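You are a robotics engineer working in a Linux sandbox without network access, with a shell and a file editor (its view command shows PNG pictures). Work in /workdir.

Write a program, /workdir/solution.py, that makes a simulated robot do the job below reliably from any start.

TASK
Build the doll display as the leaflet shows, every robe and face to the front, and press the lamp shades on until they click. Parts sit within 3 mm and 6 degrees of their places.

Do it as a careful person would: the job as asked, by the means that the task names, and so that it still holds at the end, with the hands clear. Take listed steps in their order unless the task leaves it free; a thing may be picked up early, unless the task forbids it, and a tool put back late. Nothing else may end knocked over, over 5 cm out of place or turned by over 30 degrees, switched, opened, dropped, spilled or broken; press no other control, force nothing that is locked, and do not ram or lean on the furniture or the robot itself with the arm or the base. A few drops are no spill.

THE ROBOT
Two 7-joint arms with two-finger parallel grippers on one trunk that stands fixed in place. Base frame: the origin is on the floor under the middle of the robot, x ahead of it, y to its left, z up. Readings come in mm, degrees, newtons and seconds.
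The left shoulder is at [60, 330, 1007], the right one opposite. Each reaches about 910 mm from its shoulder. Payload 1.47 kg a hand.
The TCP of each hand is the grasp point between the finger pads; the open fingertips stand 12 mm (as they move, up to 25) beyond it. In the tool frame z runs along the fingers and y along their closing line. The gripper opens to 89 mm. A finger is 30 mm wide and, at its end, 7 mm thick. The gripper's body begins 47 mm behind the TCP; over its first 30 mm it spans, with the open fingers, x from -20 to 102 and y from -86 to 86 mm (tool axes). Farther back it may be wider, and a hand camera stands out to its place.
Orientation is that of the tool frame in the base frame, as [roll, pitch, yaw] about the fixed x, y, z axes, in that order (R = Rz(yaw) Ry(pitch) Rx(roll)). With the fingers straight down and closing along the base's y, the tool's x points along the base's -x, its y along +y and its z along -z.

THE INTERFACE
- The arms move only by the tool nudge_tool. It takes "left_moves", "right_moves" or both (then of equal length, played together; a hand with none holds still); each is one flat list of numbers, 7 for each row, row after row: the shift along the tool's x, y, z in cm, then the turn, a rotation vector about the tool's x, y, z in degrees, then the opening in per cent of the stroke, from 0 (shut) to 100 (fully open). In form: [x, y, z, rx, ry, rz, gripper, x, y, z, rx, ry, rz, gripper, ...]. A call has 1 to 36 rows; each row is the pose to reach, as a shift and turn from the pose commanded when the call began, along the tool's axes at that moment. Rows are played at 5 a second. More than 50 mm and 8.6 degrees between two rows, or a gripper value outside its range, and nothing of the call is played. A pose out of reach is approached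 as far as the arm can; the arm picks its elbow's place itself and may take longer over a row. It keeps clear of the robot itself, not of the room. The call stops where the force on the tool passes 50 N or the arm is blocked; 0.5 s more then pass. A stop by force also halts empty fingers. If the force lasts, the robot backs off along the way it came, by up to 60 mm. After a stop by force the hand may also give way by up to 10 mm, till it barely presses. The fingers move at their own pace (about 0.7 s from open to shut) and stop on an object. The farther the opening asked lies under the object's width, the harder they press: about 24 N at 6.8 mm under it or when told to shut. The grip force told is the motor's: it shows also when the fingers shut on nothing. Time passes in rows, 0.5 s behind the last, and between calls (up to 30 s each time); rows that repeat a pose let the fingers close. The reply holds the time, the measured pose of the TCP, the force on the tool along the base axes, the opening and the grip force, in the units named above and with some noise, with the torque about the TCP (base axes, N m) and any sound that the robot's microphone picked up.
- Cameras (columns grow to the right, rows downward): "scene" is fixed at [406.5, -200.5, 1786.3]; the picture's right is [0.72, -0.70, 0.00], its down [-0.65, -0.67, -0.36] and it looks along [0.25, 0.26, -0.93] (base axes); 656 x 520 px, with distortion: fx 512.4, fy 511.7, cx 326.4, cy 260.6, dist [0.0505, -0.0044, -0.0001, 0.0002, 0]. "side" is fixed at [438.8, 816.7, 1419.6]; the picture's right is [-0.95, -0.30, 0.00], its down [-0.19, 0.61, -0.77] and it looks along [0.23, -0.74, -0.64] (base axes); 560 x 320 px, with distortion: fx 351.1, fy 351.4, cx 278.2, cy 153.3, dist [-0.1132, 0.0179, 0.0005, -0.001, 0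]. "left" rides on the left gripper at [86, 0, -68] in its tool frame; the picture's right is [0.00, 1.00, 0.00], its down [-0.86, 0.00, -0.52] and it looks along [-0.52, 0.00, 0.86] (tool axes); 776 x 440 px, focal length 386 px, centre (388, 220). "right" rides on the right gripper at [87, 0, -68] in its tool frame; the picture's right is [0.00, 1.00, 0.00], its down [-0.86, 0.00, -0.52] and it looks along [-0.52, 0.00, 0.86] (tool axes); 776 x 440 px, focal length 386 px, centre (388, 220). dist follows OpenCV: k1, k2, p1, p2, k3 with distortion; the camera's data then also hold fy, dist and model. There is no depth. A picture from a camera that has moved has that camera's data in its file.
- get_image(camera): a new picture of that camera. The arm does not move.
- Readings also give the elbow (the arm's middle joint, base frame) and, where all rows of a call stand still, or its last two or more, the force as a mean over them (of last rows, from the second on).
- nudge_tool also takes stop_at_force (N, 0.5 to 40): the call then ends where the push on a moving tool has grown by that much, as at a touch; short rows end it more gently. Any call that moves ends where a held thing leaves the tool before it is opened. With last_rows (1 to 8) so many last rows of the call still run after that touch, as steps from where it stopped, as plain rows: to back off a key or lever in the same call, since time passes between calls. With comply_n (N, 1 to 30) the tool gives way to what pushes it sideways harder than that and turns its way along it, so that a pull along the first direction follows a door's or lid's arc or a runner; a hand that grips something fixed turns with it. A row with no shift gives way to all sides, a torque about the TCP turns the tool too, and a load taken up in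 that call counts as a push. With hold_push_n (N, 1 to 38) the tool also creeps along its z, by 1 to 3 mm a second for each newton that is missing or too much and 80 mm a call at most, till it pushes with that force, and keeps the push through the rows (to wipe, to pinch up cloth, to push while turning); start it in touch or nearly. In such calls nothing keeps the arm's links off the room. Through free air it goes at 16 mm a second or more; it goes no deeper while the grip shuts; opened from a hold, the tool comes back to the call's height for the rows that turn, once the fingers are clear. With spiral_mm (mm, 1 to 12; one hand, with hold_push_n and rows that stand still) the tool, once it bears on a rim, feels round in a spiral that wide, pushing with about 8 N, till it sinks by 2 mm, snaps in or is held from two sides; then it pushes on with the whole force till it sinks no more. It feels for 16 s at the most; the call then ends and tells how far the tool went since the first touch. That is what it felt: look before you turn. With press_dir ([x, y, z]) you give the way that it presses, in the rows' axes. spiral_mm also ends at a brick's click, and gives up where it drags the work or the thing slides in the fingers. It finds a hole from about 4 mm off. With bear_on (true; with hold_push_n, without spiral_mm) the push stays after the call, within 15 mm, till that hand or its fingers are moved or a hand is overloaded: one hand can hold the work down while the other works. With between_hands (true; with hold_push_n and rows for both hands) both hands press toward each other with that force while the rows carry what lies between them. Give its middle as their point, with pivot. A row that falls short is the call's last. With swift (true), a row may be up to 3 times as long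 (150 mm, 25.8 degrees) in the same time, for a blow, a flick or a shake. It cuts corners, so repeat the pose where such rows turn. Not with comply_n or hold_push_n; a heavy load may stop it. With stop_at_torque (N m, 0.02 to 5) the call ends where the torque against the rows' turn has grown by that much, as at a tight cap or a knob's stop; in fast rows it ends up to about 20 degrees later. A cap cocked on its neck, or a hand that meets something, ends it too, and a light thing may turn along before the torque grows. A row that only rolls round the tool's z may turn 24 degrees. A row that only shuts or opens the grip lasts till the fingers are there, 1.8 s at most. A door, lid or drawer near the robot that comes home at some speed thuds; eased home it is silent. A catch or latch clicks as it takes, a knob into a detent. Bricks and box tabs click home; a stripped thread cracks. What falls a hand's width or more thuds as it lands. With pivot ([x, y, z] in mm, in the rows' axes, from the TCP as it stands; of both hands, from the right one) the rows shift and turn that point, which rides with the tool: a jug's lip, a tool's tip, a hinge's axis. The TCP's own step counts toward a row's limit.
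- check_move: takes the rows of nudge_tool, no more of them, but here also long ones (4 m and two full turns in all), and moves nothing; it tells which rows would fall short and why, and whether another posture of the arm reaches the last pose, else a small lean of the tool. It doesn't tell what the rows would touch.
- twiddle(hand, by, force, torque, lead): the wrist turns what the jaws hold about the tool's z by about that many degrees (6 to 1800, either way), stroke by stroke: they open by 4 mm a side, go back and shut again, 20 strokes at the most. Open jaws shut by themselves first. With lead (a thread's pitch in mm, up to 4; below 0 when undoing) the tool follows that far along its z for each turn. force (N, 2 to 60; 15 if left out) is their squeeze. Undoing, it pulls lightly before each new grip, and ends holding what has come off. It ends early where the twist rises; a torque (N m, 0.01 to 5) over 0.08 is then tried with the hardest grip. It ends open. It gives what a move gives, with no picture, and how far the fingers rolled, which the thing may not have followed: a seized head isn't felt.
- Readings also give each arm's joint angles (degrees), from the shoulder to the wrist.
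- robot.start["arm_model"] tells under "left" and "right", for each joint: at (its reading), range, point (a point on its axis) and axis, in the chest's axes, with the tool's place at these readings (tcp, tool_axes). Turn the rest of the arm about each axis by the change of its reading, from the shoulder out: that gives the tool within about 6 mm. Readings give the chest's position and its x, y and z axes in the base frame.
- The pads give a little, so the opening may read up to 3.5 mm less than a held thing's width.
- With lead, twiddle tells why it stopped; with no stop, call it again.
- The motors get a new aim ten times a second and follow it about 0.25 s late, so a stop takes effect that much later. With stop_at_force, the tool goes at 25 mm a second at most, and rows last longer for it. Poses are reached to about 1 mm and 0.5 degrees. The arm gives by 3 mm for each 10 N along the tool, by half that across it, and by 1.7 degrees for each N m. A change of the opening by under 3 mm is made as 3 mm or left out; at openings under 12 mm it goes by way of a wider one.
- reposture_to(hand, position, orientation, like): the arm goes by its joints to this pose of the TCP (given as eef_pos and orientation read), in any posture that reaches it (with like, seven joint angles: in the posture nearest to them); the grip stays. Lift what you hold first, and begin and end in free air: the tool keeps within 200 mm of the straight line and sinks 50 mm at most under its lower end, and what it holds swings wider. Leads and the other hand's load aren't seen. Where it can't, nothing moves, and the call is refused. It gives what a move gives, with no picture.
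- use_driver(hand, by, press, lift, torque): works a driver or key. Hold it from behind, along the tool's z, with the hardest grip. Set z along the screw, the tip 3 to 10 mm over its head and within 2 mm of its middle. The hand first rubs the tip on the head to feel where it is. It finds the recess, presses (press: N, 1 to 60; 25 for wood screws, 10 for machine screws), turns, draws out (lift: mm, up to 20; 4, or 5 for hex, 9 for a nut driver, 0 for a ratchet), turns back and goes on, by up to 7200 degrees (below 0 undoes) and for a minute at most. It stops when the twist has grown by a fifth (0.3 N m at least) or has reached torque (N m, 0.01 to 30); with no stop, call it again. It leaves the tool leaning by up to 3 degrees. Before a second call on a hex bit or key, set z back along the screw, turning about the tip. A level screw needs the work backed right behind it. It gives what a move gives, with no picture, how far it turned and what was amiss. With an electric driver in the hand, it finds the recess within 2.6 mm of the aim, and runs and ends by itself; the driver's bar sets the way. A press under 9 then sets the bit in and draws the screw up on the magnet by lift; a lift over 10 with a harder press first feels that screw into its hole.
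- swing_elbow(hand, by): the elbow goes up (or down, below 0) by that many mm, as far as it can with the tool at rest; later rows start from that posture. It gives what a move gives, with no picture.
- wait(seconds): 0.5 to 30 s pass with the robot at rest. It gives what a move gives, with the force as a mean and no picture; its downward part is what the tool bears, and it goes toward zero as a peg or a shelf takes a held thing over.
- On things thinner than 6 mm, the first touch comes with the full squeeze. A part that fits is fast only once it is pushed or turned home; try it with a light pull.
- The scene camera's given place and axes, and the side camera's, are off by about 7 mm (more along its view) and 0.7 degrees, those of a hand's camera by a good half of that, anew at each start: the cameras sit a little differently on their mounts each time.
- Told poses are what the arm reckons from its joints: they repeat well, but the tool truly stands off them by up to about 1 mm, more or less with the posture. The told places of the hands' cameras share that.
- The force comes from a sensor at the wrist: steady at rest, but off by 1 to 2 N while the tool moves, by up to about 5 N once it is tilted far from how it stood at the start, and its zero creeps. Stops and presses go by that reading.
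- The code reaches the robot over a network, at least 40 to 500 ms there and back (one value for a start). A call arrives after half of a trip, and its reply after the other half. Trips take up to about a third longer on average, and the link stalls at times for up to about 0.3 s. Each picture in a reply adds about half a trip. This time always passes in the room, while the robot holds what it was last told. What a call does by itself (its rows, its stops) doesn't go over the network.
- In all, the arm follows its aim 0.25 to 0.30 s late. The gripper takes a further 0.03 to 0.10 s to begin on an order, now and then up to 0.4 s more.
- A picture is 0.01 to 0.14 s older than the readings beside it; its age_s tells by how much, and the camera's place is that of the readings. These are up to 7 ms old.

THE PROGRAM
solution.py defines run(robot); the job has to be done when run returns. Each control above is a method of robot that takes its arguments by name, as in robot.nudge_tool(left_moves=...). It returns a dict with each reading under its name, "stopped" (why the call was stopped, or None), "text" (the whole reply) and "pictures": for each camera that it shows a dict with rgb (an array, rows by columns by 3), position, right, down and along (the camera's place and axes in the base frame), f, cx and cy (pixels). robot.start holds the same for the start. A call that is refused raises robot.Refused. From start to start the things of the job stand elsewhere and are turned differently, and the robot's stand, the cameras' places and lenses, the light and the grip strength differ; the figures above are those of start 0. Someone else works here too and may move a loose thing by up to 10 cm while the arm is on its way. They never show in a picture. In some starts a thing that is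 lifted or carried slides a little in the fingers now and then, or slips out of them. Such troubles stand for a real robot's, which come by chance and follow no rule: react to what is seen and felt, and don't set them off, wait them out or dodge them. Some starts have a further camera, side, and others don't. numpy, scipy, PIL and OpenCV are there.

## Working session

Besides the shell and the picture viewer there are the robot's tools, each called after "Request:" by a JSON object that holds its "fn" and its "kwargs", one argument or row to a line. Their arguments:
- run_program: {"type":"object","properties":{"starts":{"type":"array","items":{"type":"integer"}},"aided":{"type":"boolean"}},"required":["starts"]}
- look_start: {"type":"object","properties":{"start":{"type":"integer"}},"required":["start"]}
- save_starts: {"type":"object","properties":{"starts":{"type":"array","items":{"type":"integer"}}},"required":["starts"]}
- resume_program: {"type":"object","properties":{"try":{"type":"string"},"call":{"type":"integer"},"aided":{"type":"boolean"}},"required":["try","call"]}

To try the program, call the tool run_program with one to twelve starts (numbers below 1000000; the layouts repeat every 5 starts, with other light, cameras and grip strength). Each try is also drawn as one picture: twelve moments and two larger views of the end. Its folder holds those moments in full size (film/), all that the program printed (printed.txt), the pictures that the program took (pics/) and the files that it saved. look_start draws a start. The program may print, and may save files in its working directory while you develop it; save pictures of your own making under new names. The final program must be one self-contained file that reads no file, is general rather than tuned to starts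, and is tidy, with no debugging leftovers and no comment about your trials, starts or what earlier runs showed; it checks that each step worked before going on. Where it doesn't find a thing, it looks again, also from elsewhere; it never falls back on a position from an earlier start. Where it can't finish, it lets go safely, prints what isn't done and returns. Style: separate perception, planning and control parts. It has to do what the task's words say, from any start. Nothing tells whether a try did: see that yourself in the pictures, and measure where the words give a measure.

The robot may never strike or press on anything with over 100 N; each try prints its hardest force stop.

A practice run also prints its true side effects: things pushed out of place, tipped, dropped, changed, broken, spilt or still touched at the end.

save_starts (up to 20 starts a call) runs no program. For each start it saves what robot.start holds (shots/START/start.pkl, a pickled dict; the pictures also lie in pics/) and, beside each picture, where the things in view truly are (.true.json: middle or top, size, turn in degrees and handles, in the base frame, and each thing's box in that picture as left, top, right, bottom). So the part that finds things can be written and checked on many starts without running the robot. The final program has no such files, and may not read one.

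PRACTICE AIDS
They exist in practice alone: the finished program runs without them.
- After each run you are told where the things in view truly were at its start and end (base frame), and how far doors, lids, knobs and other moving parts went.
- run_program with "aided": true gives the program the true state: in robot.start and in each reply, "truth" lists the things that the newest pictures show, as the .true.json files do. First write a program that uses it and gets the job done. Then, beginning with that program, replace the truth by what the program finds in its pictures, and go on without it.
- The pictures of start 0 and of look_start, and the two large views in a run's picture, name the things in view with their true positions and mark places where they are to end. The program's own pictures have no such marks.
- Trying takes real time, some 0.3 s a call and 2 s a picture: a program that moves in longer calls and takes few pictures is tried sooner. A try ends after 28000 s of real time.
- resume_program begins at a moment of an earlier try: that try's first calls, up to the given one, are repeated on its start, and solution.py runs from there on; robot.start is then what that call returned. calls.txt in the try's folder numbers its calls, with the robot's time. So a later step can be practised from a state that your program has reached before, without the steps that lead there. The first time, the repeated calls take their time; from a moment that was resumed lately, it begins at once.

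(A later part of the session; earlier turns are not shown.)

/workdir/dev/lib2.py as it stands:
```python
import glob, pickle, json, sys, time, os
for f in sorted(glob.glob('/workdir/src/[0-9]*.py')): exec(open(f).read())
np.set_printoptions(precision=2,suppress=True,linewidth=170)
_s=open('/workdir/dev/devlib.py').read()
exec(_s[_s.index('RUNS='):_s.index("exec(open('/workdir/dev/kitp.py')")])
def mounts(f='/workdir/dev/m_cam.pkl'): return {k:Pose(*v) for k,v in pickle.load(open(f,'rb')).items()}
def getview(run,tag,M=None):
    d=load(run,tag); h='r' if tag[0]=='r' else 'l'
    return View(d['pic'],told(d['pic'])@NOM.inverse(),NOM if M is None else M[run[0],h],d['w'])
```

```bash
cd /workdir && cat src/4_scene.py; cat dev/lib3.py; cat dev/dbg.py
```

```text
def located(base, local):
    """The pose in the room of one that is given relative to a base."""
    return local if base is None else base.pose @ local


class Thing:
    """A thing in the room. Its pose is kept relative to its base: a thing that bears it, an arm, or None for the floor."""

    def __init__(self, name, kind, holder=None, support=None, seat=None):
        self.name, self.kind, self.shape = name, kind, kind.shape
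        self.holder, self.support, self.seat = holder, support, seat
        self.base, self.local, self.seated, self.clicked = None, None, False, False
        self.origin = None  # the base and the pose on it from which it was last lifted

    @property
    def known(self):
        return self.local is not None and (not isinstance(self.base, Thing) or self.base.known)

    @property
    def held(self):
        return self.base is not None and not isinstance(self.base, Thing)

    @property
    def pose(self):
        return located(self.base, self.local)

    @property
    def top(self):
        return self.pose(self.shape.points)[:, 2].max()

    @property
    def root(self):
        return self.base.root if isinstance(self.base, Thing) else self

    @property
    def home(self):
        """Where the leaflet wants it. It faces halfway between its support's front and the display's."""
        base, front = self.support.pose, self.support.root.pose.yaw
        return Pose.upright(base(self.seat), front + wrap(base.yaw - front) / 2 * (self.support.kind.symmetry == 1))

    @property
    def turn(self):
        """How far it is turned from the leaflet's way."""
        return 0 if self.kind.symmetry == SPINS else wrap(self.pose.yaw - self.home.yaw, 360 / self.kind.symmetry)

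    @property
    def entered(self):
        """Whether it sticks in its seat, all the way or not."""
        if not (self.known and self.support and self.base is self.support):
            return False
        off = self.local.p - self.seat
        return np.hypot(*off[:2]) < 3 and off[2] < self.kind.entry - 3 and self.pose.tilt < 10

    @property
    def done(self):
        fast = self.clicked or self.kind is not SHADE
        return self.entered and self.seated and fast and abs(self.turn) < 3 and self.pose.tilt < UPRIGHT

    def put(self, pose, base):
        self.base, self.local, self.seated = base, pose if base is None else base.pose.inverse() @ pose, False

    def seat_near(self, pose):
        """The nearest place at which it could stand properly on its base."""
        if self.base is None:
            return np.array([*pose.p[:2], TABLE])
        seats = [self.seat] if self.base is self.support else [hole.p for hole in self.base.kind.holes]
        return min(self.base.pose(seats), key=lambda seat: np.linalg.norm(seat - pose.p))

    def seen_at(self, pose):
        """Takes a measured pose. If it stands properly its height is known, and what bears it must have moved along."""
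        self.put(pose, self.base)
        if self.held or pose.tilt > 3 + self.kind.play:
            return
        off = pose.p - self.seat_near(pose)
        if abs(off[2]) > 3.5 or np.hypot(*off[:2]) > 8:
            return
        tip = np.clip(-np.degrees(pose.R[2, 0]), -self.kind.play, self.kind.play)
        pose = Pose(pose.p, rotation('ZY', pose.yaw, tip))
        if self.base:
            period = 360 / self.kind.symmetry
            turn = wrap(pose.yaw - self.base.pose.yaw, period)
            if self.base is self.support:
                pose = pose @ Pose.upright((0, 0, 0), self.base.pose.yaw + turn - pose.yaw)
            root = self.root
            root.local = root.local.shifted(off * (1, 1, 0)).turned(turn * (self.kind is STEP) * UP, pose.p)
        self.put(pose.shifted(-off[2] * UP), self.base)
        self.seated = True

    def rests_on(self, other):
        return isinstance(self.base, Thing) and (self.base is other or self.base.rests_on(other))


class Scene:
    """Where the things are, as far as the pictures have shown."""
    # The share of its edges that a thing has to show: where it is expected, elsewhere, and to end a search.
    FAIR, GOOD, SURE = 0.5, 0.6, 0.7

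    def __init__(self):
        self.things = {name: Thing(name, kind) for name, kind in FIXTURES.items()}
        holes = {name: iter(kind.holes) for name, kind in FIXTURES.items()}
        for name, kind, holder, support, seat in LEAFLET:
            thing = self.things[name] = Thing(name, kind, self.things.get(holder), self.things[support], seat)
            if holder:
                thing.base, thing.local = thing.holder, next(holes[holder])
        self.dais, self.parts = self.things['dais'], [self.things[name] for name, *_ in LEAFLET]

    def bodies(self, without=None, bearing=True):
        """The shapes and poses of the known things at rest, less one of them and, unless bearing, what it bears."""
        return [(thing.shape, thing.pose) for thing in self.things.values()
                if thing.known and not thing.root.held and thing is not without and (bearing or not thing.rests_on(without))]

    def held_by(self, arm):
        return next((thing for thing in self.parts if thing.base is arm), None)

    def free_holes(self, thing):
        """The poses in a thing's holder at which no other thing stands."""
        taken = [other.pose.p for other in self.parts if other.known and other.base is thing.holder and other is not thing]
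        holes = [thing.holder.pose @ hole for hole in thing.holder.kind.holes]
        return [hole for hole in holes if all(np.linalg.norm(p - hole.p) > 15 for p in taken)]

    def stack(self, thing):
        """A thing and all that it bears."""
        return [other for other in self.things.values() if other is thing or (other.known and other.rests_on(thing))]

    def load(self, thing, pose=Pose()):
        """A thing's shape and those of all that it bears, each with its pose."""
        return [(thing.shape, pose)] + [body for other in self.things.values() if other.base is thing and other.local
                                        for body in self.load(other, pose @ other.local)]

    @staticmethod
    def best_views(shape, pose, views, count=4):
        """The nearest views that have a shape at this pose in sight, all from the same hand."""
        middle = pose(shape.centre)
        views = [view for view in views if view.shows(middle, -0.7 * shape.radius if shape.radius > 45 else 5)]
        views.sort(key=lambda view: np.linalg.norm(view.camera.p - middle))
        mount = max((view.mount for view in views), key=[view.mount for view in views[:count]].count, default=None)
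        return [view for view in views if view.mount is mount][:count]

    def fit(self, thing, shape, guess, views, reach=3., rise=1., lean=0.05, method=Fit):
        """A pose near a guess: within about reach sideways, rise upward and lean in degrees."""
        turn = min(10., np.degrees(reach / shape.radius))
        if guess.tilt > 20:
            return method(shape, guess, views, [reach] * 3 + [turn, turn, 3 * turn], self.bodies(thing), guess.R)
        slack = [reach, reach, rise, lean, max(lean, thing.kind.play), turn]
        return method(shape, guess, views, slack, self.bodies(thing), guess.R, (0, 0, 0))

    def accept(self, thing, fit, least=FAIR):
        shown = fit.score > least and fit.count >= 20
        if shown:
            thing.seen_at(fit.pose)
        return shown

    def track(self, thing, views, least=FAIR, **slack):
        """Corrects a thing's pose by the views; tells whether they show it there."""
        return self.accept(thing, self.fit(thing, thing.shape, thing.pose, views, method=simplest_fit, **slack), least)

    def track_held(self, thing, view):
        """The same for a thing in the fingers. It may slide down in them, but it can't come nearer to the camera."""
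        pivot = thing.pose.inverse()(view.tool.p + 8 * view.tool.R[:, 2]) * UP
        lean = 4 if thing.shape.radius < 45 else 1
        slack = [3, 1, 3, lean, 1.5 * lean, lean]
        before = thing.pose(pivot)
        shown = self.accept(thing, simplest_fit(thing.shape, thing.pose, [view], slack, (), view.tool.R, pivot))
        away = unit(before - view.camera.p)
        thing.put(thing.pose.shifted(max(0, (before - thing.pose(pivot)) @ away) * away), thing.base)
        return shown

    def respin(self, thing, views):
        """Finds out anew which way a small thing faces."""
        if thing.shape.marks and thing.shape.radius < 45:
            thing.seen_at(best_spin(thing.shape, thing.pose, views, self.bodies(thing)))

    def merit(self, thing, shape, pose, reach, views):
        """How well the views agree with a shape near a guess (0 to 1), and the pose at which they do."""
        views = self.best_views(shape, pose, views)
        if not views:
            return 0, pose
        pose = self.fit(thing, shape, pose, views, reach).pose
        if shape.marks and shape.radius < 45:
            pose = best_spin(shape, pose, views[:3], self.bodies(thing))
        fit = self.fit(thing, shape, pose, views, reach / 3)
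        return fit.score * min(1., fit.count / 30), fit.pose

    def guesses(self, thing, shape, last, views):
        """Groups of (pose, base) at which a thing may be, each with how far it may be off; the likelier groups first."""
        if last:
            yield [last], 2.5
        known, rough = self.bodies(thing), 4 + shape.radius / 15
        if thing.holder and thing.holder.known:
            yield [(hole, thing.holder) for hole in self.free_holes(thing)], 2.5
        if not thing.holder:
            variants = [Pose.upright((0, 0, 0), 180)] if thing.support is None else [Pose((0, y, 0)) for y in (-25, 25) if thing.kind is STEP]
            yield [(pose @ variant, None) for pose in propose(shape, views, known, TABLE, False) for variant in [Pose()] + variants], rough
        if thing.support:
            yield [(pose, None) for pose in propose(shape, views, known, TABLE, True)], rough

    def find(self, thing, views):
        """Looks for a thing where it was, then all over the views; tells whether it was found."""
        load = self.load(thing)
        shape = assembly(load) if len(load) > 1 else thing.shape
        if thing.known and not self.best_views(shape, thing.pose, views):
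            return False
        last, thing.local = (thing.pose, thing.base) if thing.known else None, None
        found = [(self.GOOD, None, None)]
        for group, reach in self.guesses(thing, shape, last, views):
            found += [(*self.merit(thing, shape, pose, reach, views), base) for pose, base in group]
            merit, pose, base = max(found, key=lambda entry: entry[0])
            if merit > self.SURE:
                break
        if pose:
            thing.base = base
            thing.seen_at(pose)
        elif last:
            thing.put(*last)
        return pose is not None

    def confirm(self, thing, views):
        """Tells whether a thing clearly still stands where it stood. Its pose changes no more than the views demand."""
        views = self.best_views(thing.shape, thing.pose, views) if thing.seated else []
        if views:
            self.respin(thing, views[:3])
        return bool(views) and self.track(thing, views, self.SURE, reach=2.)

    def update(self, views):
        """Brings the things in sight up to date, but for the parts that are done."""
        for thing in self.things.values():
            if not (thing.root.held or thing.done or self.confirm(thing, views)):
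                self.find(thing, views)
exec(open('/workdir/dev/lib2.py').read())
class A:
    def __init__(s,st,h):
        s.hand=h; s.chain=Chain(st,h); s.width=OPEN
        s.pose=Pose(st[h+'_eef_pos'],rotation('xyz',*st[h+'_orientation'])); s.joints=np.radians(st[h+'_joint angles'])
def ht(R): return round(np.degrees(np.arctan2(R[0,1],-R[1,1]))),round(np.degrees(np.arcsin(R[2,0])))
def state(run,c):
    import glob
    S=pickle.load(open(glob.glob('/workdir/runs/%s*/state_c%d.pkl'%(run,c))[0],'rb')); sc=Scene(); arms=[A(S['start'],h) for h in('left','right')]
    for n,(base,loc,v) in S['things'].items():
        t=sc.things[n]; t.base={**sc.things,'left':arms[0],'right':arms[1]}.get(base); t.local=loc and Pose(*loc); vars(t).update(v)
    return sc,arms,Planner(sc,arms),S['start']


# ======================= dev hooks =======================
import pickle, time, traceback, sys, os
np.set_printoptions(precision=1,suppress=True,linewidth=200)
_LOG=open('log.txt','w',buffering=1); _T0=time.time(); _ST=dict(n=0,t=0,calls=0,truth=None)
def log(*a): print('[%4d %4.0f c%d]'%(time.time()-_T0,_ST['t'],_ST['calls']),*a,file=_LOG)
_print=print
def print(*a,**k):
    _print(*a,**k)
    if 'file' not in k: log('PRINT',*a)
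def ht(R): return '(%d,%d)'%(round(np.degrees(np.arctan2(R[0,1],-R[1,1]))),round(np.degrees(np.arcsin(R[2,0]))))
def eul(R): return Rotation.from_matrix(R).as_euler('xyz',degrees=True)
class Spy:
    def __init__(s,r): s.r=r; s.start=r.start; s.Refused=r.Refused
    def __getattr__(s,n):
        def f(**k):
            _ST['calls']+=1
            try: r=getattr(s.r,n)(**k)
            except s.Refused as e: log('REFUSED',n,str(e)[:150]); raise
            _ST['t']=r.get('time',_ST['t'])
            if n=='get_image': _ST['truth']=r.get('truth')
            o={a:b for a,b in k.items() if not a.endswith('moves')}
            if n=='check_move' and 'every row is in reach' not in r['text']: log('   check:',r['text'][:300].replace('\n',' | '))
            if n=='reposture_to' and _ST['b'].scene.held_by(_ST['b'].arms[k['hand']=='right']): log('   SWING WITH LOAD')
            if n=='reposture_to' and VERBOSE: log('   repo',np.array(r[k['hand']+'_eef_pos']),np.array(k['like']).astype(int),np.array(r[k['hand']+'_joint angles']).astype(int))
            if n=='nudge_tool':
                h='left' if 'left_moves' in k else 'right'
                extra=[l.replace('the force on the tool changed by as much as was asked','FORCE').replace('; the commanded pose is now the measured one','') for l in r['text'].split('\n') if not l.startswith(('left_','right_','time','chest','truth')) and 'joints allow' not in l]
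                if 'press_dir' in o: o.pop('press_dir')
                if 'hold_push_n' in o or o.get('stop_at_force',0) not in (0,3,15) or r['stopped'] or VERBOSE: log('   nudge',h[0],len(k[h+'_moves'])//7,o,np.array(r[h+'_eef_pos']),'F',np.array(r[h+'_contact_force']),np.array(r[h+'_joint angles']).astype(int) if VERBOSE else '','w%.1f'%r[h+'_width'],' | '.join(extra)[:330])
                elif any('heard' in l for l in extra): log('   sound',extra)
            return r
        return f
VERBOSE=False
def _wrap(cls,name,after):
    old=getattr(cls,name)
    def new(*a,**k):
        r=old(*a,**k); after(r,*a,**k); return r
    setattr(cls,name,new)
def _looked(v,arm):
    _ST['n']+=1; v.n=_ST['n']; v.picture['n']=v.n
    sc=_ST['b'].scene
    st={n:(t.pose.p,t.pose.R,getattr(t.base,'name',getattr(t.base,'hand',None))) for n,t in sc.things.items() if t.known}
    pickle.dump(dict(pic=v.picture,tool=(v.tool.p,v.tool.R),mount=(arm.mount.p,arm.mount.R),w=v.width,hand=arm.hand,state=st,truth=_ST['truth']),open('v%03d.pkl'%v.n,'wb'))
    log('  look',v.n,arm.hand[0],arm.pose.p,ht(arm.pose.R),'w%.1f'%arm.width,'ag%d'%arm.chain.agility(arm.joints))
_wrap(Arm,'look',_looked)
def _true(thing,pose):
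    T=_ST['truth']
    if isinstance(T,dict): T=T.get('things')
    if not T: return ''
    key={'hatted':'hatted','crowned':'crowned'}.get(thing.name.split()[0],thing.name.split()[-1])
    c=pose(thing.shape.centre); L=[t for t in T if key in t['name']]
    if not L: return ''
    t=min(L,key=lambda t:np.linalg.norm(np.array(t['centre'])-c))
    if np.linalg.norm(np.array(t['centre'])-c)>25: return ''
    return 'TRUE d%s foot %g yaw %g tilt %g'%(np.array(t['centre'][:2])-c[:2],t['foot_top_z'][0],wrap(t['yaw']+90),t['tilt'])
_acc=Scene.accept
def _accept(s,thing,fit,*a):
    before=thing.pose; r=_acc(s,thing,fit,*a); d=before.inverse()@fit.pose
    ns=[v.picture.get('n') for _,v in fit.sights]
    log('  fit',thing.name,'held' if thing.held else '',ns,'OK' if r else 'FAIL','%.2f/%d'%(fit.score,fit.count),'d',fit.pose.p-before.p,eul(d.R),'at',fit.pose.p,eul(fit.pose.R),_true(thing,fit.pose))
    pickle.dump((thing.name,ns,fit.pose.p,fit.pose.R,fit.score),_FITS); _FITS.flush()
    return r
_FITS=open('fits.pkl','wb')
Scene.accept=_accept
_wrap(Scene,'find',lambda r,s,t,v:log('  find',t.name,r,*((t.pose.p,eul(t.pose.R)) if r else ())))
_wrap(Planner,'transfer',lambda r,s,t,*a:(t.held and r and r.base is t.support and not r.sink>1) or log('  plan',t.name,*((r.arm.hand,ht((t.pose@r.grip).R),ht((r.target@r.grip).R),getattr(r.base,'name',None),r.target.p,round(r.target.yaw,1),'grip',r.grip.p,eul(r.grip.R)) if r else ['NONE'])))
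_wrap(Builder,'pick',lambda r,s,t,tr:log('  lifted',t.base.force))
_wrap(Builder,'withdraw',lambda r,s,a,t,*x,**k:log('  PLACED',t.name,'seated',t.seated,'turn %.1f'%t.turn))
_wrap(Arm,'set_fingers',lambda r,a,o:log('   fingers',o,'w%.1f'%a.width,a.pose.p,'F',a.force))
_wrap(Builder,'calibrate',lambda r,s,a:(pickle.dump((a.mount.p,a.mount.R),open('mount_%s.pkl'%a.hand,'wb')),log('  mount',a.mount.p,eul(a.mount.R))))
_ins=Builder.insert
def _insert(s,arm,thing,goal,sink):
    log('  insert',thing.name,'goal',goal.p)
    try: return _ins(s,arm,thing,goal,sink)
    finally: log('  inserted, tool-goal',arm.pose.p-goal.p,'F',arm.force)
Builder.insert=_insert
_fp=Builder.advance
def _advance(s,thing):
    log('=====',thing.name,s.attempts[thing]); _save(s); return _fp(s,thing)
Builder.advance=_advance
_np=Builder.next_part
def _next(s):
    if not ONLY: return _np(s)
    return next((t for t in s.scene.parts if any(o in t.name for o in ONLY) and not t.done and not (t.entered and s.attempts[t]>=6)),None)
Builder.next_part=_next
_insp=Builder.inspect
def _inspect(s):
    log('===== inspect'); _save(s); return _insp(s)
Builder.inspect=_inspect
ONLY=[]; RESUME=None; LIMIT=2
class Enough(Exception): pass
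_rec=Builder.recover
def _recover(s,*a,**k):
    _ST['rec']=_ST.get('rec',0)+1
    if _ST['rec']>LIMIT: raise Enough()
    _save(s); return _rec(s,*a,**k)
Builder.recover=_recover
def _save(b):
    S=dict(things={n:(getattr(t.base,'name',getattr(t.base,'hand',None)),t.local and (t.local.p,t.local.R),{k:v for k,v in vars(t).items() if isinstance(v,(bool,int,np.bool_))}) for n,t in b.scene.things.items()},
           origins={n:(getattr(t.origin[0],'name',None),t.origin[1].p,t.origin[1].R) for n,t in b.scene.things.items() if t.origin},
           arms=[((a.mount.p,a.mount.R),a.opening) for a in b.arms],start=_ST['start'])
    pickle.dump(S,open('state_c%d.pkl'%_ST['calls'],'wb'))
def _load(spy):
    import glob
    global RESUME
    if isinstance(RESUME,list): RESUME=min(RESUME,key=lambda r:abs(float(open('/workdir/runs/%s/calls.txt'%r[0]).read().split('\n')[r[1]-1].split()[1])-spy.start['time']))
    S=pickle.load(open(glob.glob('/workdir/runs/%s*/state_c%d.pkl'%RESUME)[0],'rb')); now=spy.start; spy.start=_ST['start']=S['start']
    b=Builder(spy); _ST['calls']=RESUME[1]; now=spy.r.wait(seconds=.5); _ST['calls']+=1
    for a,(m,o) in zip(b.arms,S['arms']):
        a.note(now); a.mount=Pose(*m); a.opening=o; pickle.dump(m,open('mount_%s.pkl'%a.hand,'wb'))
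    for n,(base,loc,v) in S['things'].items():
        t=b.scene.things[n]; t.base={**b.scene.things,'left':b.arms[0],'right':b.arms[1]}.get(base); t.local=loc and Pose(*loc); vars(t).update(v)
    for n,(base,p,R) in S.get('origins',{}).items(): b.scene.things[n].origin=b.scene.things.get(base),Pose(p,R)
    b.begin=lambda:None
    return b
MAIN=lambda b:b.build()
def run(robot):
    _ST['start']=robot.start
    b=_ST['b']=_load(Spy(robot)) if RESUME else Builder(Spy(robot))
    try: MAIN(b)
    except Enough: print('ENOUGH')
    except Exception: print(traceback.format_exc()[-900:])
    log('END')
```

```bash
cd /workdir && cat src/3_fit.py | sed -n 1,364p | grep -n "def \|class " ; sed -n '/^def propose/,$p' src/3_fit.py; cat dev/lib2.py; cat dev/f.sh; grep -n "=====\|PRINT\|REFUSED\|SWING\|plan" runs/036_start51/log.txt | sed -n '/pink body/,$p' | cut -c1-220 | head -60
```

```text
13:def in_workspace(points):
18:class View:
21:    def __init__(self, picture, tool, mount, width):
28:    def remounted(self, mount):
31:    def shows(self, point, border=0):
34:    def project(self, points):
38:    def at_height(self, pixels, z):
43:    def contains(self, pixels, border=3):
46:    def sample(self, pixels):
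50:    def cover(self, shape, pose, grow=2):
59:    def paints(self):
78:    def paint_at(self, paints, points):
84:    def unexplained(self, bodies):
92:def likeness(shape, places, turns, views, images):
112:def spread(pixels, spacing):
123:class Outline:
126:    def __init__(self, shape, pose, view, blockers=(), spacing=3.):
160:    def across(self, pose):
164:    def edge_strength(self, pose, reach):
176:def nearest_edges(strength, reach, width):
187:class Fit:
194:    def __init__(self, shape, guess, views, slack, blockers=(), axes=np.eye(3), pivot=None):
205:    def pose(self):
208:    def pose_at(self, state):
212:    def sighted_at(self, state):
216:    def linearise(self, spacing):
228:    def search(self, breadth):
249:    def refine(self, width):
265:    def judge(self, misses, strength, shifts):
279:def simplest_fit(shape, guess, views, slack, *details):
291:class MountFit(Fit):
294:    def __init__(self, hand_view, shape, guess, views):
302:    def error(self, state):
306:    def sighted_at(self, state):
311:def fingers_view(views):
321:def best_spin(shape, pose, views, blockers):
323:    def merit(turned):
331:def propose(shape, views, known, level, lying, count=3):
def propose(shape, views, known, level, lying, count=3):
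    """Likely poses of a shape, best first, from the paints that the known shapes leave unexplained.

    Its lowest point is sought near the given level: either upright, or lying in any way.
    """
    random, images = np.random.default_rng(0), [view.unexplained(known) for view in views]
    main = np.bincount(shape.spots[2]).argmax()
    seeds = np.concatenate([view.at_height(2. * np.argwhere(image[::2, ::2] == main)[:, ::-1],
                                           level + (12 if lying else shape.centre[2]))
                            for view, image in zip(views, images)])
    seeds = seeds[in_workspace(seeds)]
    if not len(seeds):
        return []
    cells = np.unique(np.rint(seeds[:, :2] / 4), axis=0) * 4
    # A try is x and y of the middle, height of the lowest point, heading, lean and spin.
    tries = np.c_[random.choice(cells, 2500), np.full(2500, level), random.uniform(0, 360, (2500, 3)) * [1, 0.5 * lying, lying]]
    scatter = np.array([0.4 * shape.radius] * 2 + [12 * lying, 40, 25 * lying, 60 * lying])
    corners = shape.points[ConvexHull(shape.points).vertices][::1 + len(shape.points) // 300] - shape.centre
    for _ in range(6):
        turns = rotation('ZYZ', *tries[:, 3:].T)
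        places = np.c_[tries[:, :2], np.maximum(tries[:, 2], level) - (turns[:, 2] @ corners.T).min(1)] - turns @ shape.centre
        merit = likeness(shape, places, turns, views, images) * in_workspace(tries)
        order, leaders = np.argsort(-merit), []
        while len(order) and len(leaders) < count + 2:
            near = np.linalg.norm(tries[order, :2] - tries[order[0], :2], axis=1) < min(shape.radius, 30)
            leaders.append(order[near][:6])
            order = order[~near]
        best = [(merit[group[0]], Pose(places[group[0]], turns[group[0]])) for group in leaders]
        tries = tries[np.concatenate(leaders)]
        tries = np.r_[tries, random.choice(tries, 700) + scatter * random.normal(size=(700, 6))]
        scatter = 0.55 * scatter
    return [pose for merit, pose in best[:count] if merit > 0.35]


import glob, pickle, json, sys, time, os
for f in sorted(glob.glob('/workdir/src/[0-9]*.py')): exec(open(f).read())
np.set_printoptions(precision=2,suppress=True,linewidth=170)
_s=open('/workdir/dev/devlib.py').read()
exec(_s[_s.index('RUNS='):_s.index("exec(open('/workdir/dev/kitp.py')")])
def mounts(f='/workdir/dev/m_cam.pkl'): return {k:Pose(*v) for k,v in pickle.load(open(f,'rb')).items()}
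def getview(run,tag,M=None):
    d=load(run,tag); h='r' if tag[0]=='r' else 'l'
    return View(d['pic'],told(d['pic'])@NOM.inverse(),NOM if M is None else M[run[0],h],d['w'])
#!/bin/bash
# f.sh run from to [exclude] : log lines by number
sed -n "$2,$3p" runs/$1/log.txt | grep -Ev "${4:-XXXX}" | sed -E 's/^\[ *[0-9]+ +[0-9]+ (c[0-9]+)\] */\1 /; s/  +/ /g; s/\[ /[/g; s/ \]/]/g; s/stopped in row/row/; s/ \((left|right) hand\)//; s/; the commanded pose now lies.*//; s/.stop_at_force.: /saf/' | cut -c1-${W:-160}
348:[ 927  653 c379] ===== pink body 1
349:[ 927  653 c379]   plan pink body right (3,40) (-7,40) dais [681.5 106.5 760. ] 2.5 grip [-3.8  0.6 29.3] [180. -40.  -9.]
359:[ 949  677 c394] PRINT pink body: the hand was stopped on its way
388:[1020  747 c450] ===== pink body 2
389:[1020  747 c450]   plan pink body right (43,30) (2,30) dais [680.5 106.7 760. ] 2.5 grip [-0.4  0.  29.7] [180. -30.   0.]
411:[1071  797 c473] ===== yellow body 1
412:[1072  797 c473]   plan yellow body right (27,45) (57,45) dais [682.3  46.5 760. ] 2.5 grip [-3.2 -4.5 28.9] [180. -45.  54.]
421:[1098  822 c489] REFUSED reposture_to it found no way there; nothing moved
422:[1098  822 c490] REFUSED reposture_to it found no way there; nothing moved
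423:[1099  822 c491] REFUSED reposture_to it found no way there; nothing moved
424:[1099  822 c492] REFUSED reposture_to it found no way there; nothing moved
425:[1100  822 c493] REFUSED reposture_to it found no way there; nothing moved
426:[1101  822 c494] REFUSED reposture_to it found no way there; nothing moved
428:[1104  825 c496] PRINT yellow body: the hand was stopped on its way
456:[1179  893 c548] ===== yellow body 2
457:[1179  893 c548]   plan yellow body NONE
458:[1179  893 c548] PRINT yellow body: no grip suits it
487:[1258  972 c600] ===== yellow body 3
488:[1259  972 c600]   plan yellow body NONE
489:[1259  972 c600] PRINT yellow body: no grip suits it
517:[1333 1051 c654] ===== yellow body 4
518:[1333 1051 c654]   plan yellow body NONE
519:[1333 1051 c654] PRINT yellow body: no grip suits it
520:[1333 1051 c654] PRINT ENOUGH
```

```bash
cd /workdir && W=260 dev/f.sh 036_start51 348 430 "find|look"; ls runs/036_start51 | head -20; sed -n 486,497p runs/036_start51/calls.txt | cut -c1-330
```

```text
c379 ===== pink body 1
c379 plan pink body right (3,40) (-7,40) dais [681.5 106.5 760.] 2.5 grip [-3.8 0.6 29.3] [180. -40. -9.]
c385 fit pink body [89] OK 0.96/188 d [-0.2 -0.3 0.1] [0. -0. -0.1] at [814.3 -263.8 740.1] [0. -0. 12.4] TRUE d[-0.3 -1.2] foot 740 yaw 13 tilt 0
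c388 fit pink body [90] OK 0.95/263 d [0. 0.1 0.6] [0. -0. -0.] at [814.4 -263.8 740.6] [0. -0. 12.3] TRUE d[-0.4 -1.2] foot 740 yaw 13 tilt 0
c390 fingers 0 w42.9 [810.8 -263.6 769.4] F [-1.2 1.3 1.]
c391 lifted [-0.9 1.4 -1.1]
c392 fit pink body held [91] OK 0.88/229 d [0.4 0.2 0.3] [-0.4 -0.2 -0.3] at [814.1 -263.3 759.1] [-0.3 -0.1 12.1] TRUE d[-0. -0.8] foot 758 yaw 13 tilt 0
c394 nudge r 23 {} [752.9 -213. 836.7] F [-1.2 1.1 -1.2] w0.0 row 5: the held thing left the tool
c394 PRINT pink body: the hand was stopped on its way
c395 fingers 88.8 w88.7 [450.5 400.2 1080.5] F [0.1 -0.3 0.2]
c396 nudge l 2 {saf8} [450.5 400.2 1080.5] F [0.1 -0.3 0.1] w88.7 
c397 fingers 8.0 w8.1 [753.1 -212.9 836.9] F [-0.9 1.3 -0.9]
c398 nudge r 8 {saf8} [752.8 -213.1 869.9] F [-1.1 1.3 -1.] w8.1 
c450 fit dais [96, 97, 95, 93] OK 0.95/580 d [-0.9 0.3 -0.] [0. -0. 0.] at [729.1 48.8 740.] [0. -0. 2.5] TRUE d[-0.1 -0.8] foot 740 yaw 2 tilt 0
c450 fit rack [93, 97, 94, 92] OK 0.76/815 d [-0. 0.3 -0.2] [0. 0. -0.1] at [706. 299.7 739.8] [0. 0. 4.2] 
c450 fit head block [102, 103, 99, 101] OK 0.92/707 d [0.2 -0.4 -1.] [0. -0. -0.] at [719.1 -212.5 739.] [0. -0. 3.4] 
c450 fit stem block [94, 97, 95, 93] OK 0.98/583 d [-0.5 0. -0.2] [0. 0. 0.3] at [558.6 254.9 739.8] [0. 0. 161.2] 
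c450 fit yellow body [103, 100, 101, 102] OK 0.98/281 d [0. -0.1 0.1] [0. 0. 0.1] at [558.6 -161.9 740.1] [0. 0. -27.1] TRUE d[-0.6 -0.1] foot 740 yaw -27 tilt 0
c450 fit green body [99, 100, 98, 103] OK 0.95/351 d [0.2 -0.2 0.1] [0. 0. 0.1] at [625. -326.4 740.1] [0. 0. -7.3] TRUE d[-1. -0.6] foot 740 yaw -7 tilt 0
c450 fit left bare head [102, 103, 101, 99] OK 0.83/165 d [-0.3 -0.1 -0.] [0. -0. 0.1] at [741.4 -155.1 748.4] [0. -0. 19.4] TRUE d[0.6 -0.9] foot 748 yaw 23 tilt 0
c450 fit middle bare head [102, 103, 99, 101] OK 0.82/164 d [-0.1 0. -0.] [-0. -0. -0.] at [744.6 -211. 748.4] [-0. -0. 3.9] TRUE d[0.4 -1.] foot 748 yaw 5 tilt 0
c450 fit right bare head [99, 103, 98, 100] OK 0.87/157 d [0. 0.1 -0.] [-0. 0. -0.1] at [748. -266.8 748.4] [-0. 0. -12.6] TRUE d[-0. -1.2] foot 748 yaw -13 tilt 0
c450 fit green tree [93, 92, 94, 97] OK 0.91/282 d [0.3 0. 0.1] [-0. 0. 0.1] at [722.3 450.2 740.1] [-0. 0. -32.2] 
c450 fit pink tree [94, 93, 92, 97] OK 0.93/286 d [0.2 0.1 0.1] [-0. -0. 0.] at [595.7 386.7 740.1] [-0. -0. -17.4] 
c450 ===== pink body 2
c450 plan pink body right (43,30) (2,30) dais [680.5 106.7 760.] 2.5 grip [-0.4 0. 29.7] [180. -30. 0.]
c454 fit pink body [104] OK 0.97/176 d [-0.7 -0.3 1.1] [-0. 0. -0.3] at [805.8 -259.5 741.1] [-0. 0. 42.4] TRUE d[0.2 -0.5] foot 740 yaw 42 tilt 0
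c457 fit pink body [105] OK 0.95/220 d [0.1 0.1 0.5] [-0. -0. 0.] at [805.9 -259.4 740.5] [-0. -0. 42.4] TRUE d[0.1 -0.6] foot 740 yaw 42 tilt 0
c459 fingers 0 w43.5 [805.7 -259.6 769.6] F [-1.2 1.4 -0.5]
c460 lifted [-1.3 1.5 -0.9]
c461 fit pink body held [106] OK 0.87/195 d [0.3 0.1 0.6] [-0.1 -0.3 0.] at [806.1 -259.4 759.5] [-0.1 -0.2 42.5] TRUE d[-0. -0.6] foot 759 yaw 42 tilt 0
c464 fit pink body held [107] OK 0.95/210 d [-2.2 -0. 2.8] [0.4 5.8 1.4] at [636.7 105.3 781.6] [0.7 5.8 4.3] TRUE d[1.3 -1.2] foot 779 yaw 6 tilt 6
c464 fit dais [107] OK 0.95/278 d [-1. 0.4 -0.2] [-0. -0. 0.1] at [728.1 49.2 739.8] [-0. -0. 2.5] TRUE d[0.9 -1.2] foot 740 yaw 2 tilt 0
c468 fit pink body held [108] OK 0.95/211 d [0.6 -0. 2.2] [0.1 0.1 0.] at [680.9 106.9 778.1] [-0.1 0.1 2.2] TRUE d[0. -1.] foot 777 yaw 4 tilt 1
c468 fit dais [107, 108] OK 0.62/298 d [0. 0. -0.2] [-0. -0. 0.] at [728.1 49.2 739.8] [-0. -0. 2.5] TRUE d[0.9 -1.2] foot 740 yaw 2 tilt 0
c468 insert pink body goal [679.5 107.1 789.3]
c470 nudge r 24 {saf6} [679.7 106.8 788.1] F [-0.8 1.5 -0.1] w43.2 row 19: FORCE
c470 inserted, tool-goal [0.2 -0.3 -1.2] F [-0.8 1.5 -0.1]
c471 fingers 53 w53.1 [679.7 106.8 788.2] F [-0.8 1. -0.7]
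c473 fit pink body [109] OK 0.86/163 d [-0.1 -0.4 0.] [0.2 0.3 0.1] at [679.7 106.5 758.9] [0.2 0.2 2.4] TRUE d[0.2 -0.4] foot 760 yaw 4 tilt 0
c473 PLACED pink body seated True turn -0.1
c473 ===== yellow body 1
c473 plan yellow body right (27,45) (57,45) dais [682.3 46.5 760.] 2.5 grip [-3.2 -4.5 28.9] [180. -45. 54.]
c479 fit yellow body [110] OK 0.97/196 d [-0.3 0.4 0.] [0. 0. -0.1] at [558.3 -161.5 740.] [0. 0. -27.2] TRUE d[-0.3 -0.5] foot 740 yaw -27 tilt 0
c482 fit yellow body [111] OK 0.90/262 d [-0.2 -0. -0.] [0. -0. 0.1] at [558.2 -161.6 740.] [0. -0. -27.1] TRUE d[-0.2 -0.4] foot 740 yaw -27 tilt 0
c484 fingers 0 w41.5 [552.8 -164.1 768.8] F [-1.3 1.9 -0.9]
c485 lifted [-1.6 2. -0.9]
c486 fit yellow body held [112] OK 0.91/236 d [-0.5 0.1 0.1] [0.5 -0. -0.1] at [558. -161.7 759.] [0.5 -0. -27.2] TRUE d[0.1 -1.2] foot 759 yaw -27 tilt 1
c489 REFUSED reposture_to it found no way there; nothing moved
c490 REFUSED reposture_to it found no way there; nothing moved
c491 REFUSED reposture_to it found no way there; nothing moved
c492 REFUSED reposture_to it found no way there; nothing moved
c493 REFUSED reposture_to it found no way there; nothing moved
c494 REFUSED reposture_to it found no way there; nothing moved
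c496 nudge r 12 {} [604.3 -80.3 925.4] F [-1. 2.1 -0.5] w0.0 heard: thud | row 6: the held thing left the tool
c496 PRINT yellow body: the hand was stopped on its way
c497 fingers 88.8 w88.7 [450.1 399.9 1080.2] F [-0.2 -0.6 0.2]
c498 nudge l 2 {saf8} [450.1 399.9 1080.2] F [-0.4 -0.6 0.2] w88.7 
calls.txt
film
film.png
fits.pkl
log.txt
mount_left.pkl
mount_right.pkl
pics
printed.txt
solution.py
state_c105.pkl
state_c130.pkl
state_c152.pkl
state_c174.pkl
state_c200.pkl
state_c225.pkl
state_c253.pkl
state_c277.pkl
state_c303.pkl
state_c328.pkl
486 817.8 s get_image
487 818.5 s check_move
488 821.6 s nudge_tool
489 823.5 s check_move
490 825.4 s nudge_tool
491 826.8 s nudge_tool
492 828.0 s nudge_tool
493 829.6 s nudge_tool
494 830.8 s nudge_tool
495 831.0 s check_move
496 832.6 s nudge_tool
497 836.7 s reposture_to
```

```bash
cd /workdir && for r in runs/03[0-6]* runs/02*; do n=$(grep -c "lifted" $r/log.txt 2>/dev/null); [ "${n:-0}" -gt 3 ] && echo -n "$(basename $r):$n:$(grep -c 'left the tool' $r/log.txt) "; done; echo; grep -B6 "left the tool" runs/0[23]*/log.txt | grep -E "left the tool|held" | cut -c1-210; cat dev/slides.py
```

```text
032_start35:21:0 032_start37:20:0 032_start38:22:0 032_start39:21:0 032_start40:16:0 032_start41:22:0 032_start42:20:0 036_start43:21:0 036_start44:22:1 036_start45:20:0 036_start46:20:0 036_start47:20:0 036_start48:20:0 036_start49:20:0 036_start50:20:0 036_start51:15:2 036_start52:20:0 029_start30:18:0 029_start31:20:0 029_start32:20:0 029_start33:12:0 029_start34:12:0 
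runs/036_start44/log.txt-[1136  785 c510]   fit right bare head held [123] OK 0.90/113 d [0.4 0.2 0.5] [ 0.1 -0.5 -0.1] at [ 746.5 -248.3  772.3] [  0.1  -0.5 -13.8] TRUE d[-0.3  1.3] foot 772 yaw -16 tilt 0
runs/036_start44/log.txt:[1139  788 c512]    nudge r 14 {} [ 689.1 -116.2  836.9] F [ 0.2  0.5 -2. ]  w0.0 stopped in row 8 (right hand): the held thing left the tool
runs/036_start51/log.txt-[ 946  674 c392]   fit pink body held [91] OK 0.88/229 d [0.4 0.2 0.3] [-0.4 -0.2 -0.3] at [ 814.1 -263.3  759.1] [-0.3 -0.1 12.1] TRUE d[-0.  -0.8] foot 758 yaw 13 tilt 0
runs/036_start51/log.txt:[ 949  677 c394]    nudge r 23 {} [ 752.9 -213.   836.7] F [-1.2  1.1 -1.2]  w0.0 stopped in row 5 (right hand): the held thing left the tool
runs/036_start51/log.txt:[1104  825 c496]    nudge r 12 {} [604.3 -80.3 925.4] F [-1.   2.1 -0.5]  w0.0 heard: thud | stopped in row 6 (right hand): the held thing left the tool
import sys,re,glob,numpy as np
for d in sorted(sum([glob.glob('runs/%s*'%r) for r in sys.argv[1:]],[])):
    try: L=open(d+'/log.txt').read().split('\n')
    except: continue
    lifted=False
    for l in L:
        if 'lifted' in l: lifted=True
        m=re.search(r'(c\d+)\] +fit (.*) held \[(\d+)\] (\w+) (\S+) d \[(.*?)\] \[(.*?)\] at \[(.*?)\] \[(.*?)\] ?(.*)',l)
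        if not m: continue
        dd=np.array(m.group(6).split(),float); rr=np.array(m.group(7).split(),float)
        if np.abs(dd).max()>(2.5 if lifted else 1.5) or np.abs(rr[:2]).max()>2.5 or m.group(4)!='OK':
            print(d[5:],m.group(1),m.group(2),'first' if lifted else '',m.group(4),m.group(5),dd,rr,'z',m.group(8).split()[2],m.group(10))
        lifted=False
```

```bash
cd /workdir && sed -n 1,290p src/3_fit.py
```

```text
# ------------------------------------------------------------------------------------------------ perception

# Each paint's looks beside the table's grey: (red - green) and (blue - green) over brightness, and log brightness.
SWATCHES = [('grey', 0, 0, 0), ('grey', 0, 0, -0.35), ('black', 0.05, -0.02, -0.8), ('black', 0.1, -0.08, -1.4),
            ('white', 0.03, -0.01, 0.4), ('white', 0.07, -0.07, 0.15), ('red', 0.68, 0.02, 0), ('red', 0.62, 0, -0.7),
            ('red', 0.42, 0, 0.25), ('pink', 0.38, 0.11, 0.2), ('pink', 0.33, 0.1, -0.25), ('wood', 0.24, -0.22, 0.05),
            ('wood', 0.28, -0.24, -0.55), ('gold', 0.28, -0.44, -0.3), ('gold', 0.2, -0.45, 0.25), ('yellow', 0.21, -0.64, 0.1),
            ('blue', -0.15, 0.45, -0.5), ('purple', 0.25, 0.52, -0.3), ('green', -0.42, -0.3, -0.5)]
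PAINTS = sorted({paint for paint, *_ in SWATCHES})
UNSEEN, EXPLAINED = len(PAINTS), len(PAINTS) + 1


def in_workspace(points):
    """Whether points lie over the part of the table that the arms can work on."""
    return np.all((points[..., :2] > (485, -560)) & (points[..., :2] < (930, 660)), axis=-1)


class View:
    """A hand camera's picture. The camera's axes are x right, y down and z along; the fingers ride in front of it."""

    def __init__(self, picture, tool, mount, width):
        self.picture, self.tool, self.mount, self.width = picture, tool, mount, width
        self.rgb = np.asarray(picture['rgb'], np.float32)
        self.f, self.centre = picture['f'], np.array([picture['cx'], picture['cy']]) - 0.5
        self.size = np.array(self.rgb.shape[1::-1])
        self.camera, self.riders = tool @ mount, [(fingers_shape(round(width, 1)), tool)]

    def remounted(self, mount):
        return View(self.picture, self.tool, mount, self.width)

    def shows(self, point, border=0):
        return (point - self.camera.p) @ self.camera.R[:, 2] > 20 and self.contains(self.project(point), border)

    def project(self, points):
        local = (points - self.camera.p) @ self.camera.R
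        return self.centre + self.f * local[..., :2] / np.maximum(local[..., 2:], 1.)

    def at_height(self, pixels, z):
        flat = (pixels - self.centre) / self.f
        rays = np.c_[flat, np.ones(len(flat))] @ self.camera.R.T
        return self.camera.p + rays * ((z - self.camera.p[2]) / np.minimum(rays[:, 2], -1e-3))[:, None]

    def contains(self, pixels, border=3):
        return np.all((pixels > border) & (pixels < self.size - 1 - border), axis=-1)

    def sample(self, pixels):
        grid = pixels.astype(np.float32)
        return cv2.remap(self.rgb, grid[..., 0], grid[..., 1], cv2.INTER_LINEAR, borderMode=cv2.BORDER_REPLICATE)

    def cover(self, shape, pose, grow=2):
        """The pixels that a shape covers."""
        mask = np.zeros(self.rgb.shape[:2], np.uint8)
        for solid in shape.solids:
            outline = cv2.convexHull(self.project(pose(solid.points)).clip(-9999, 9999).astype(np.int32))
            cv2.fillConvexPoly(mask, outline, 1)
        return cv2.dilate(mask, np.ones((2 * grow + 1,) * 2, np.uint8)) > 0

    @cached_property
    def paints(self):
        """Each pixel's paint, judged against the grey of the table. The wooden floor counts as grey."""
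        pixels = np.mgrid[4:self.size[0]:8, 4:self.size[1]:8].reshape(2, -1).T
        colours = self.rgb[pixels[:, 1], pixels[:, 0]]
        plain = (np.ptp(colours, axis=1) < 0.25 * colours.max(1)) & (colours.max(1) > 90)
        table = plain & in_workspace(self.at_height(pixels, TABLE))
        grey = np.median(colours[table], axis=0) if table.sum() > 30 else np.full(3, 140.)
        relative = (cv2.blur(self.rgb, (3, 3)) + 2) / grey.astype(np.float32)
        red, green, blue = cv2.split(relative)
        bright = np.maximum(np.maximum(red, green), blue)
        warm, cool, level = (red - green) / bright, (blue - green) / bright, np.log(bright)
        nearest = np.argmin([(warm - w) ** 2 + (cool - c) ** 2 + 0.1 * (level - l) ** 2 for _, w, c, l in SWATCHES], axis=0)
        paints = np.array([PAINTS.index(paint) for paint, *_ in SWATCHES], np.uint8)[nearest]
        wood = np.argwhere(paints == PAINTS.index('wood'))
        paints[tuple(wood[~in_workspace(self.at_height(wood[:, ::-1], TABLE))].T)] = PAINTS.index('grey')
        for shape, pose in self.riders:
            paints[self.cover(shape, pose)] = UNSEEN
        return paints

    def paint_at(self, paints, points):
        pixels = self.project(points)
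        inside = self.contains(pixels, 0)
        u, v = np.moveaxis(np.rint(pixels * inside[..., None]).astype(int), -1, 0)
        return np.where(inside, paints[v, u], UNSEEN)

    def unexplained(self, bodies):
        """The paints without those that the given shapes account for."""
        paints = self.paints.copy()
        for shape, pose in bodies:
            paints[self.cover(shape, pose) & np.isin(paints, shape.spots[2])] = EXPLAINED
        return paints


def likeness(shape, places, turns, views, images):
    """For each pose, how well the paints in the views agree with the shape's and end at its outline (1 at best)."""
    points, normals, paints = shape.spots
    credit = np.tile(0.5 * np.isin(np.arange(EXPLAINED + 1), paints), (len(points), 1))
    credit[np.arange(len(points)), paints] = 1
    points, normals = points @ turns.transpose(0, 2, 1) + places[:, None], normals @ turns.transpose(0, 2, 1)
    total = seen = 0
    for view, image in zip(views, images):
        if not view.contains(view.project(places), -100).any():
            continue
        facing = np.einsum('hnc,hc->hn', normals, unit(view.camera.p - points[:, 0]))
        found, around = (view.paint_at(image, points + margin * normals) for margin in (0, 9))
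        rim, facing = np.abs(facing) < 0.3, np.maximum(facing, 0)
        spill = np.sum(rim * (around == paints), axis=1) / (rim.sum(1) + 1)
        weight = facing * (found != UNSEEN) / facing.sum(1, keepdims=True)
        total = total + np.sum(weight * (credit[np.arange(len(paints)), found] - 0.7 * spill[:, None]), axis=1)
        seen = seen + weight.sum(1)
    return total / np.maximum(seen, 0.6)


def spread(pixels, spacing):
    """Even samples along a polyline, as (segment, share of it); those at its sharp corners are left out."""
    steps = np.diff(pixels, axis=0)
    lengths = np.linalg.norm(steps, axis=1)
    ends = np.r_[0, np.cumsum(lengths)]
    at = np.arange(spacing / 2, min(ends[-1], 6000), spacing)
    segment, before, after = (np.clip(np.searchsorted(ends, at + d) - 1, 0, len(steps) - 1) for d in (0, -1.5, 1.5))
    smooth = np.sum(unit(steps[before]) * unit(steps[after]), axis=1) > 0.6
    return segment[smooth], ((at - ends[segment]) / np.maximum(lengths[segment], 1e-9))[smooth]


class Outline:
    """The edges of a shape that a view should show: points on the shape, outward normals in the picture, tones."""

    def __init__(self, shape, pose, view, blockers=(), spacing=3.):
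        rows, first, eye = [np.zeros((0, 9))], 0, view.camera.p
        everywhere = pose(shape.points)
        for index, piece in enumerate(shape.solids + shape.marks):
            start, first = first, first + len(piece.points)
            points = everywhere[start:first]
            if piece.tone is None or ((points - eye) @ view.camera.R[:, 2]).min() < 10:
                continue
            pixels = view.project(points)
            if isinstance(piece, Solid):
                order = cv2.convexHull(pixels.astype(np.float32), clockwise=True, returnPoints=False)[:, 0]
                order, facing = np.r_[order, order[0]], np.ones(len(points), bool)
            else:
                order = np.arange(len(points))
                facing = np.sum(piece.normals @ pose.R.T * unit(eye - points), axis=1) > piece.grazing
                if not facing.any():
                    continue
            segment, share = spread(pixels[order], spacing)
            a, b = order[segment], order[segment + 1]
            way = unit(pixels[b] - pixels[a])
            rows.append(np.c_[start + a, start + b, share, -way[:, 1], way[:, 0], np.full(len(a), index),
                              np.tile(piece.tone, (len(a), 1))][facing[a]])
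        rows = np.concatenate(rows)
        a, b, share = rows[:, 0].astype(int), rows[:, 1].astype(int), rows[:, 2:3]
        points = shape.points[a] * (1 - share) + shape.points[b] * share
        world = pose(points)
        seen = view.contains(view.project(world))
        seen[seen] &= ~shape.hides(pose, eye, world[seen], -0.8, rows[seen, 5].astype(int))
        for other, other_pose in list(blockers) + [rider for rider in view.riders if rider[0] is not shape]:
            seen[seen] &= ~other.hides(other_pose, eye, world[seen], 0.8)
        self.view, self.points, self.rows = view, points[seen], rows[seen]
        self.normals, self.tones = rows[seen, 3:5], rows[seen, 6:]
        self.allowance = max(1., shape.roughness * view.f / np.linalg.norm(pose(shape.centre) - eye))  # pixels that an edge may be off

    def across(self, pose):
        """Where the points fall, in pixels along their normals."""
        return np.sum(self.view.project(pose(self.points)) * self.normals, axis=1)

    def edge_strength(self, pose, reach):
        """How strong an edge of the right tone lies at each half pixel along each normal."""
        offsets = np.arange(-reach, reach + 0.01, 0.5)
        lines = self.view.project(pose(self.points))[:, None] + offsets[:, None] * self.normals[:, None]
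        sideways = self.normals[:, None, ::-1] * [1, -1]
        colours = sum(self.view.sample(lines + k * sideways) for k in (-1, 0, 1)) / 3
        inward = -2 * gaussian_filter1d(colours, 1.2, axis=1, order=1)
        size = np.linalg.norm(inward, axis=2)
        toned = np.einsum('nsc,nc->ns', inward, self.tones)
        return np.where(self.tones.any(1)[:, None], np.clip(2.5 * toned, 0, size), size)


def nearest_edges(strength, reach, width):
    """Offset (px) and strength of the most telling edge on each search line."""
    offsets = np.arange(-reach, reach + 0.01, 0.5)
    before, here, after = strength[:, :-2], strength[:, 1:-1], strength[:, 2:]
    merit = np.where((here > before) & (here >= after), here / (here + 12) * np.exp(-(offsets[1:-1] / width) ** 2 / 2), 0)
    best = merit.argmax(1)[:, None]
    before, here, after = (np.take_along_axis(v, best, 1)[:, 0] for v in (before, here, after))
    shift = np.clip(0.25 * (before - after) / np.minimum(before - 2 * here + after, -1e-6), -0.25, 0.25)
    return offsets[best[:, 0] + 1] + shift, np.where(merit.max(1) > 0, here, 0)


class Fit:
    """The pose at which a shape's edges lie on those in the views.

    slack is how far the guess may be off, along and about the given axes, with turns about a point of the shape.
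    count is the number of edge samples that were met. score is their share, or less if few of them fix one direction.
    """

    def __init__(self, shape, guess, views, slack, blockers=(), axes=np.eye(3), pivot=None):
        self.guess, self.slack, self.axes, self.blockers = guess, np.array(slack, float), axes, blockers
        self.sights = [(shape, view) for view in views]
        self.pivot = guess(shape.centre if pivot is None else pivot)
        self.state = np.zeros(len(slack))
        for breadth in (1., 0.25):
            self.search(breadth)
        for width in (2., 1.2, 0.7):
            self.refine(width)

    @property
    def pose(self):
        return self.pose_at(self.state)

    def pose_at(self, state):
        move = state * self.slack
        return self.guess.turned(self.axes @ move[3:6], self.pivot).shifted(self.axes @ move[:3])

    def sighted_at(self, state):
        """The pose to be drawn in each view."""
        return [self.pose_at(state)] * len(self.sights)

    def linearise(self, spacing):
        """The outlines with their poses, and how their samples move with the state."""
        steps = np.r_[np.zeros((1, len(self.state))), 1e-3 * np.eye(len(self.state))]
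        outlines, slopes = [], [np.zeros((0, len(self.state)))]
        for (shape, view), poses in zip(self.sights, zip(*(self.sighted_at(self.state + step) for step in steps))):
            outline = Outline(shape, poses[0], view, self.blockers, spacing * max(1., shape.radius / 70))
            if len(outline.points):
                places = np.array([outline.across(pose) for pose in poses])
                outlines.append((outline, poses[0]))
                slopes.append(1e3 * (places[1:] - places[0]).T)
        return outlines, np.concatenate(slopes)

    def search(self, breadth):
        """A random search over the slack that narrows in on the best overlap with strong edges."""
        outlines, slopes = self.linearise(4.5)
        if not outlines:
            return
        extent = breadth * np.percentile(np.linalg.norm(slopes, axis=1), 90)
        reach = int(np.clip(1.5 * extent + 3, 4, 90))
        strength = np.concatenate([outline.edge_strength(pose, reach) for outline, pose in outlines])
        strength = (strength / (strength + 12)).astype(np.float32)
        strength[:, [0, -1]] = 0
        random, lines = np.random.default_rng(0), np.arange(len(strength))
        tries, scatter = np.zeros((1, 6)), 0.7 * breadth
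        for count in (1500, 600, 600, 600):
            tries = np.r_[tries, random.choice(tries, count) + scatter * random.normal(size=(count, 6))]
            blur = max(1., 0.25 * extent * scatter / breadth)
            table = gaussian_filter1d(maximum_filter1d(strength, 2 * int(blur) + 1, axis=1), blur, axis=1)
            columns = np.clip(np.rint(2 * (tries @ slopes.T + reach)), 0, 4 * reach).astype(int)
            merit = table[lines, columns].mean(1) - 0.004 * np.sum((tries + self.state) ** 2, axis=1)
            tries, scatter = tries[np.argsort(-merit)[:20]], 0.35 * scatter
        self.state = self.state + tries[0]

    def refine(self, width):
        """A robust least-squares step onto the edges within about width pixels."""
        self.outlines, slopes = self.linearise(3.)
        self.score = self.count = 0
        if not self.outlines:
            return
        strength = np.concatenate([outline.edge_strength(pose, 6) for outline, pose in self.outlines])
        offsets, strength = nearest_edges(strength, 6, 1.5 * width)
        step = np.zeros(len(self.state))
        for _ in range(5):
            weights = strength ** 2 / (strength ** 2 + 100) / (1 + ((offsets - slopes @ step) / width) ** 2) ** 2
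            normal = slopes.T @ (weights[:, None] * slopes) + np.eye(len(step))
            step = np.linalg.solve(normal, slopes.T @ (weights * offsets) - self.state)
        self.state = self.state + step
        self.judge(offsets - slopes @ step, strength, slopes[:, :3] / self.slack[:3])

    def judge(self, misses, strength, shifts):
        """Sets the score. The arm's poses are a little off, so each of many views may be off as a whole."""
        met, ends = [], np.cumsum([len(outline.points) for outline, _ in self.outlines])[:-1]
        for (outline, _), miss, edge in zip(self.outlines, np.split(misses, ends), np.split(strength > 4, ends)):
            if len(self.sights) > 2:
                normals = outline.normals * (edge / (1 + (miss / 2) ** 2))[:, None]
                drift = np.linalg.solve(normals.T @ outline.normals + 5 * np.eye(2), normals.T @ miss)
                miss = miss - outline.normals @ drift.clip(-1.5, 1.5)
            met.append(edge & (np.abs(miss) < outline.allowance))
        met, floor = np.concatenate(met), 0.01 * np.sum(shifts ** 2) * np.eye(3)
        weakest = eigvalsh(shifts[met].T @ shifts[met] + met.mean() * floor, shifts.T @ shifts + floor)[0]
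        self.score, self.count = min(met.mean(), weakest + 0.35), int(met.sum())


def simplest_fit(shape, guess, views, slack, *details):
    """Like Fit, but a thing is taken to have shifted or turned much only where that explains the views better."""
    best, found = -1, None
    for shifted, turned in (0.12, 0.12), (1, 0.12), (0.12, 1), (1, 1), (3.5, 3.5):
        cost = 0.025 * (shifted + turned)
        if 0.97 - cost > best:
            fit = Fit(shape, guess, views, np.repeat([shifted, turned], 3) * slack, *details)
            if fit.score - cost > best:
                best, found = fit.score - cost, fit
    return found
```

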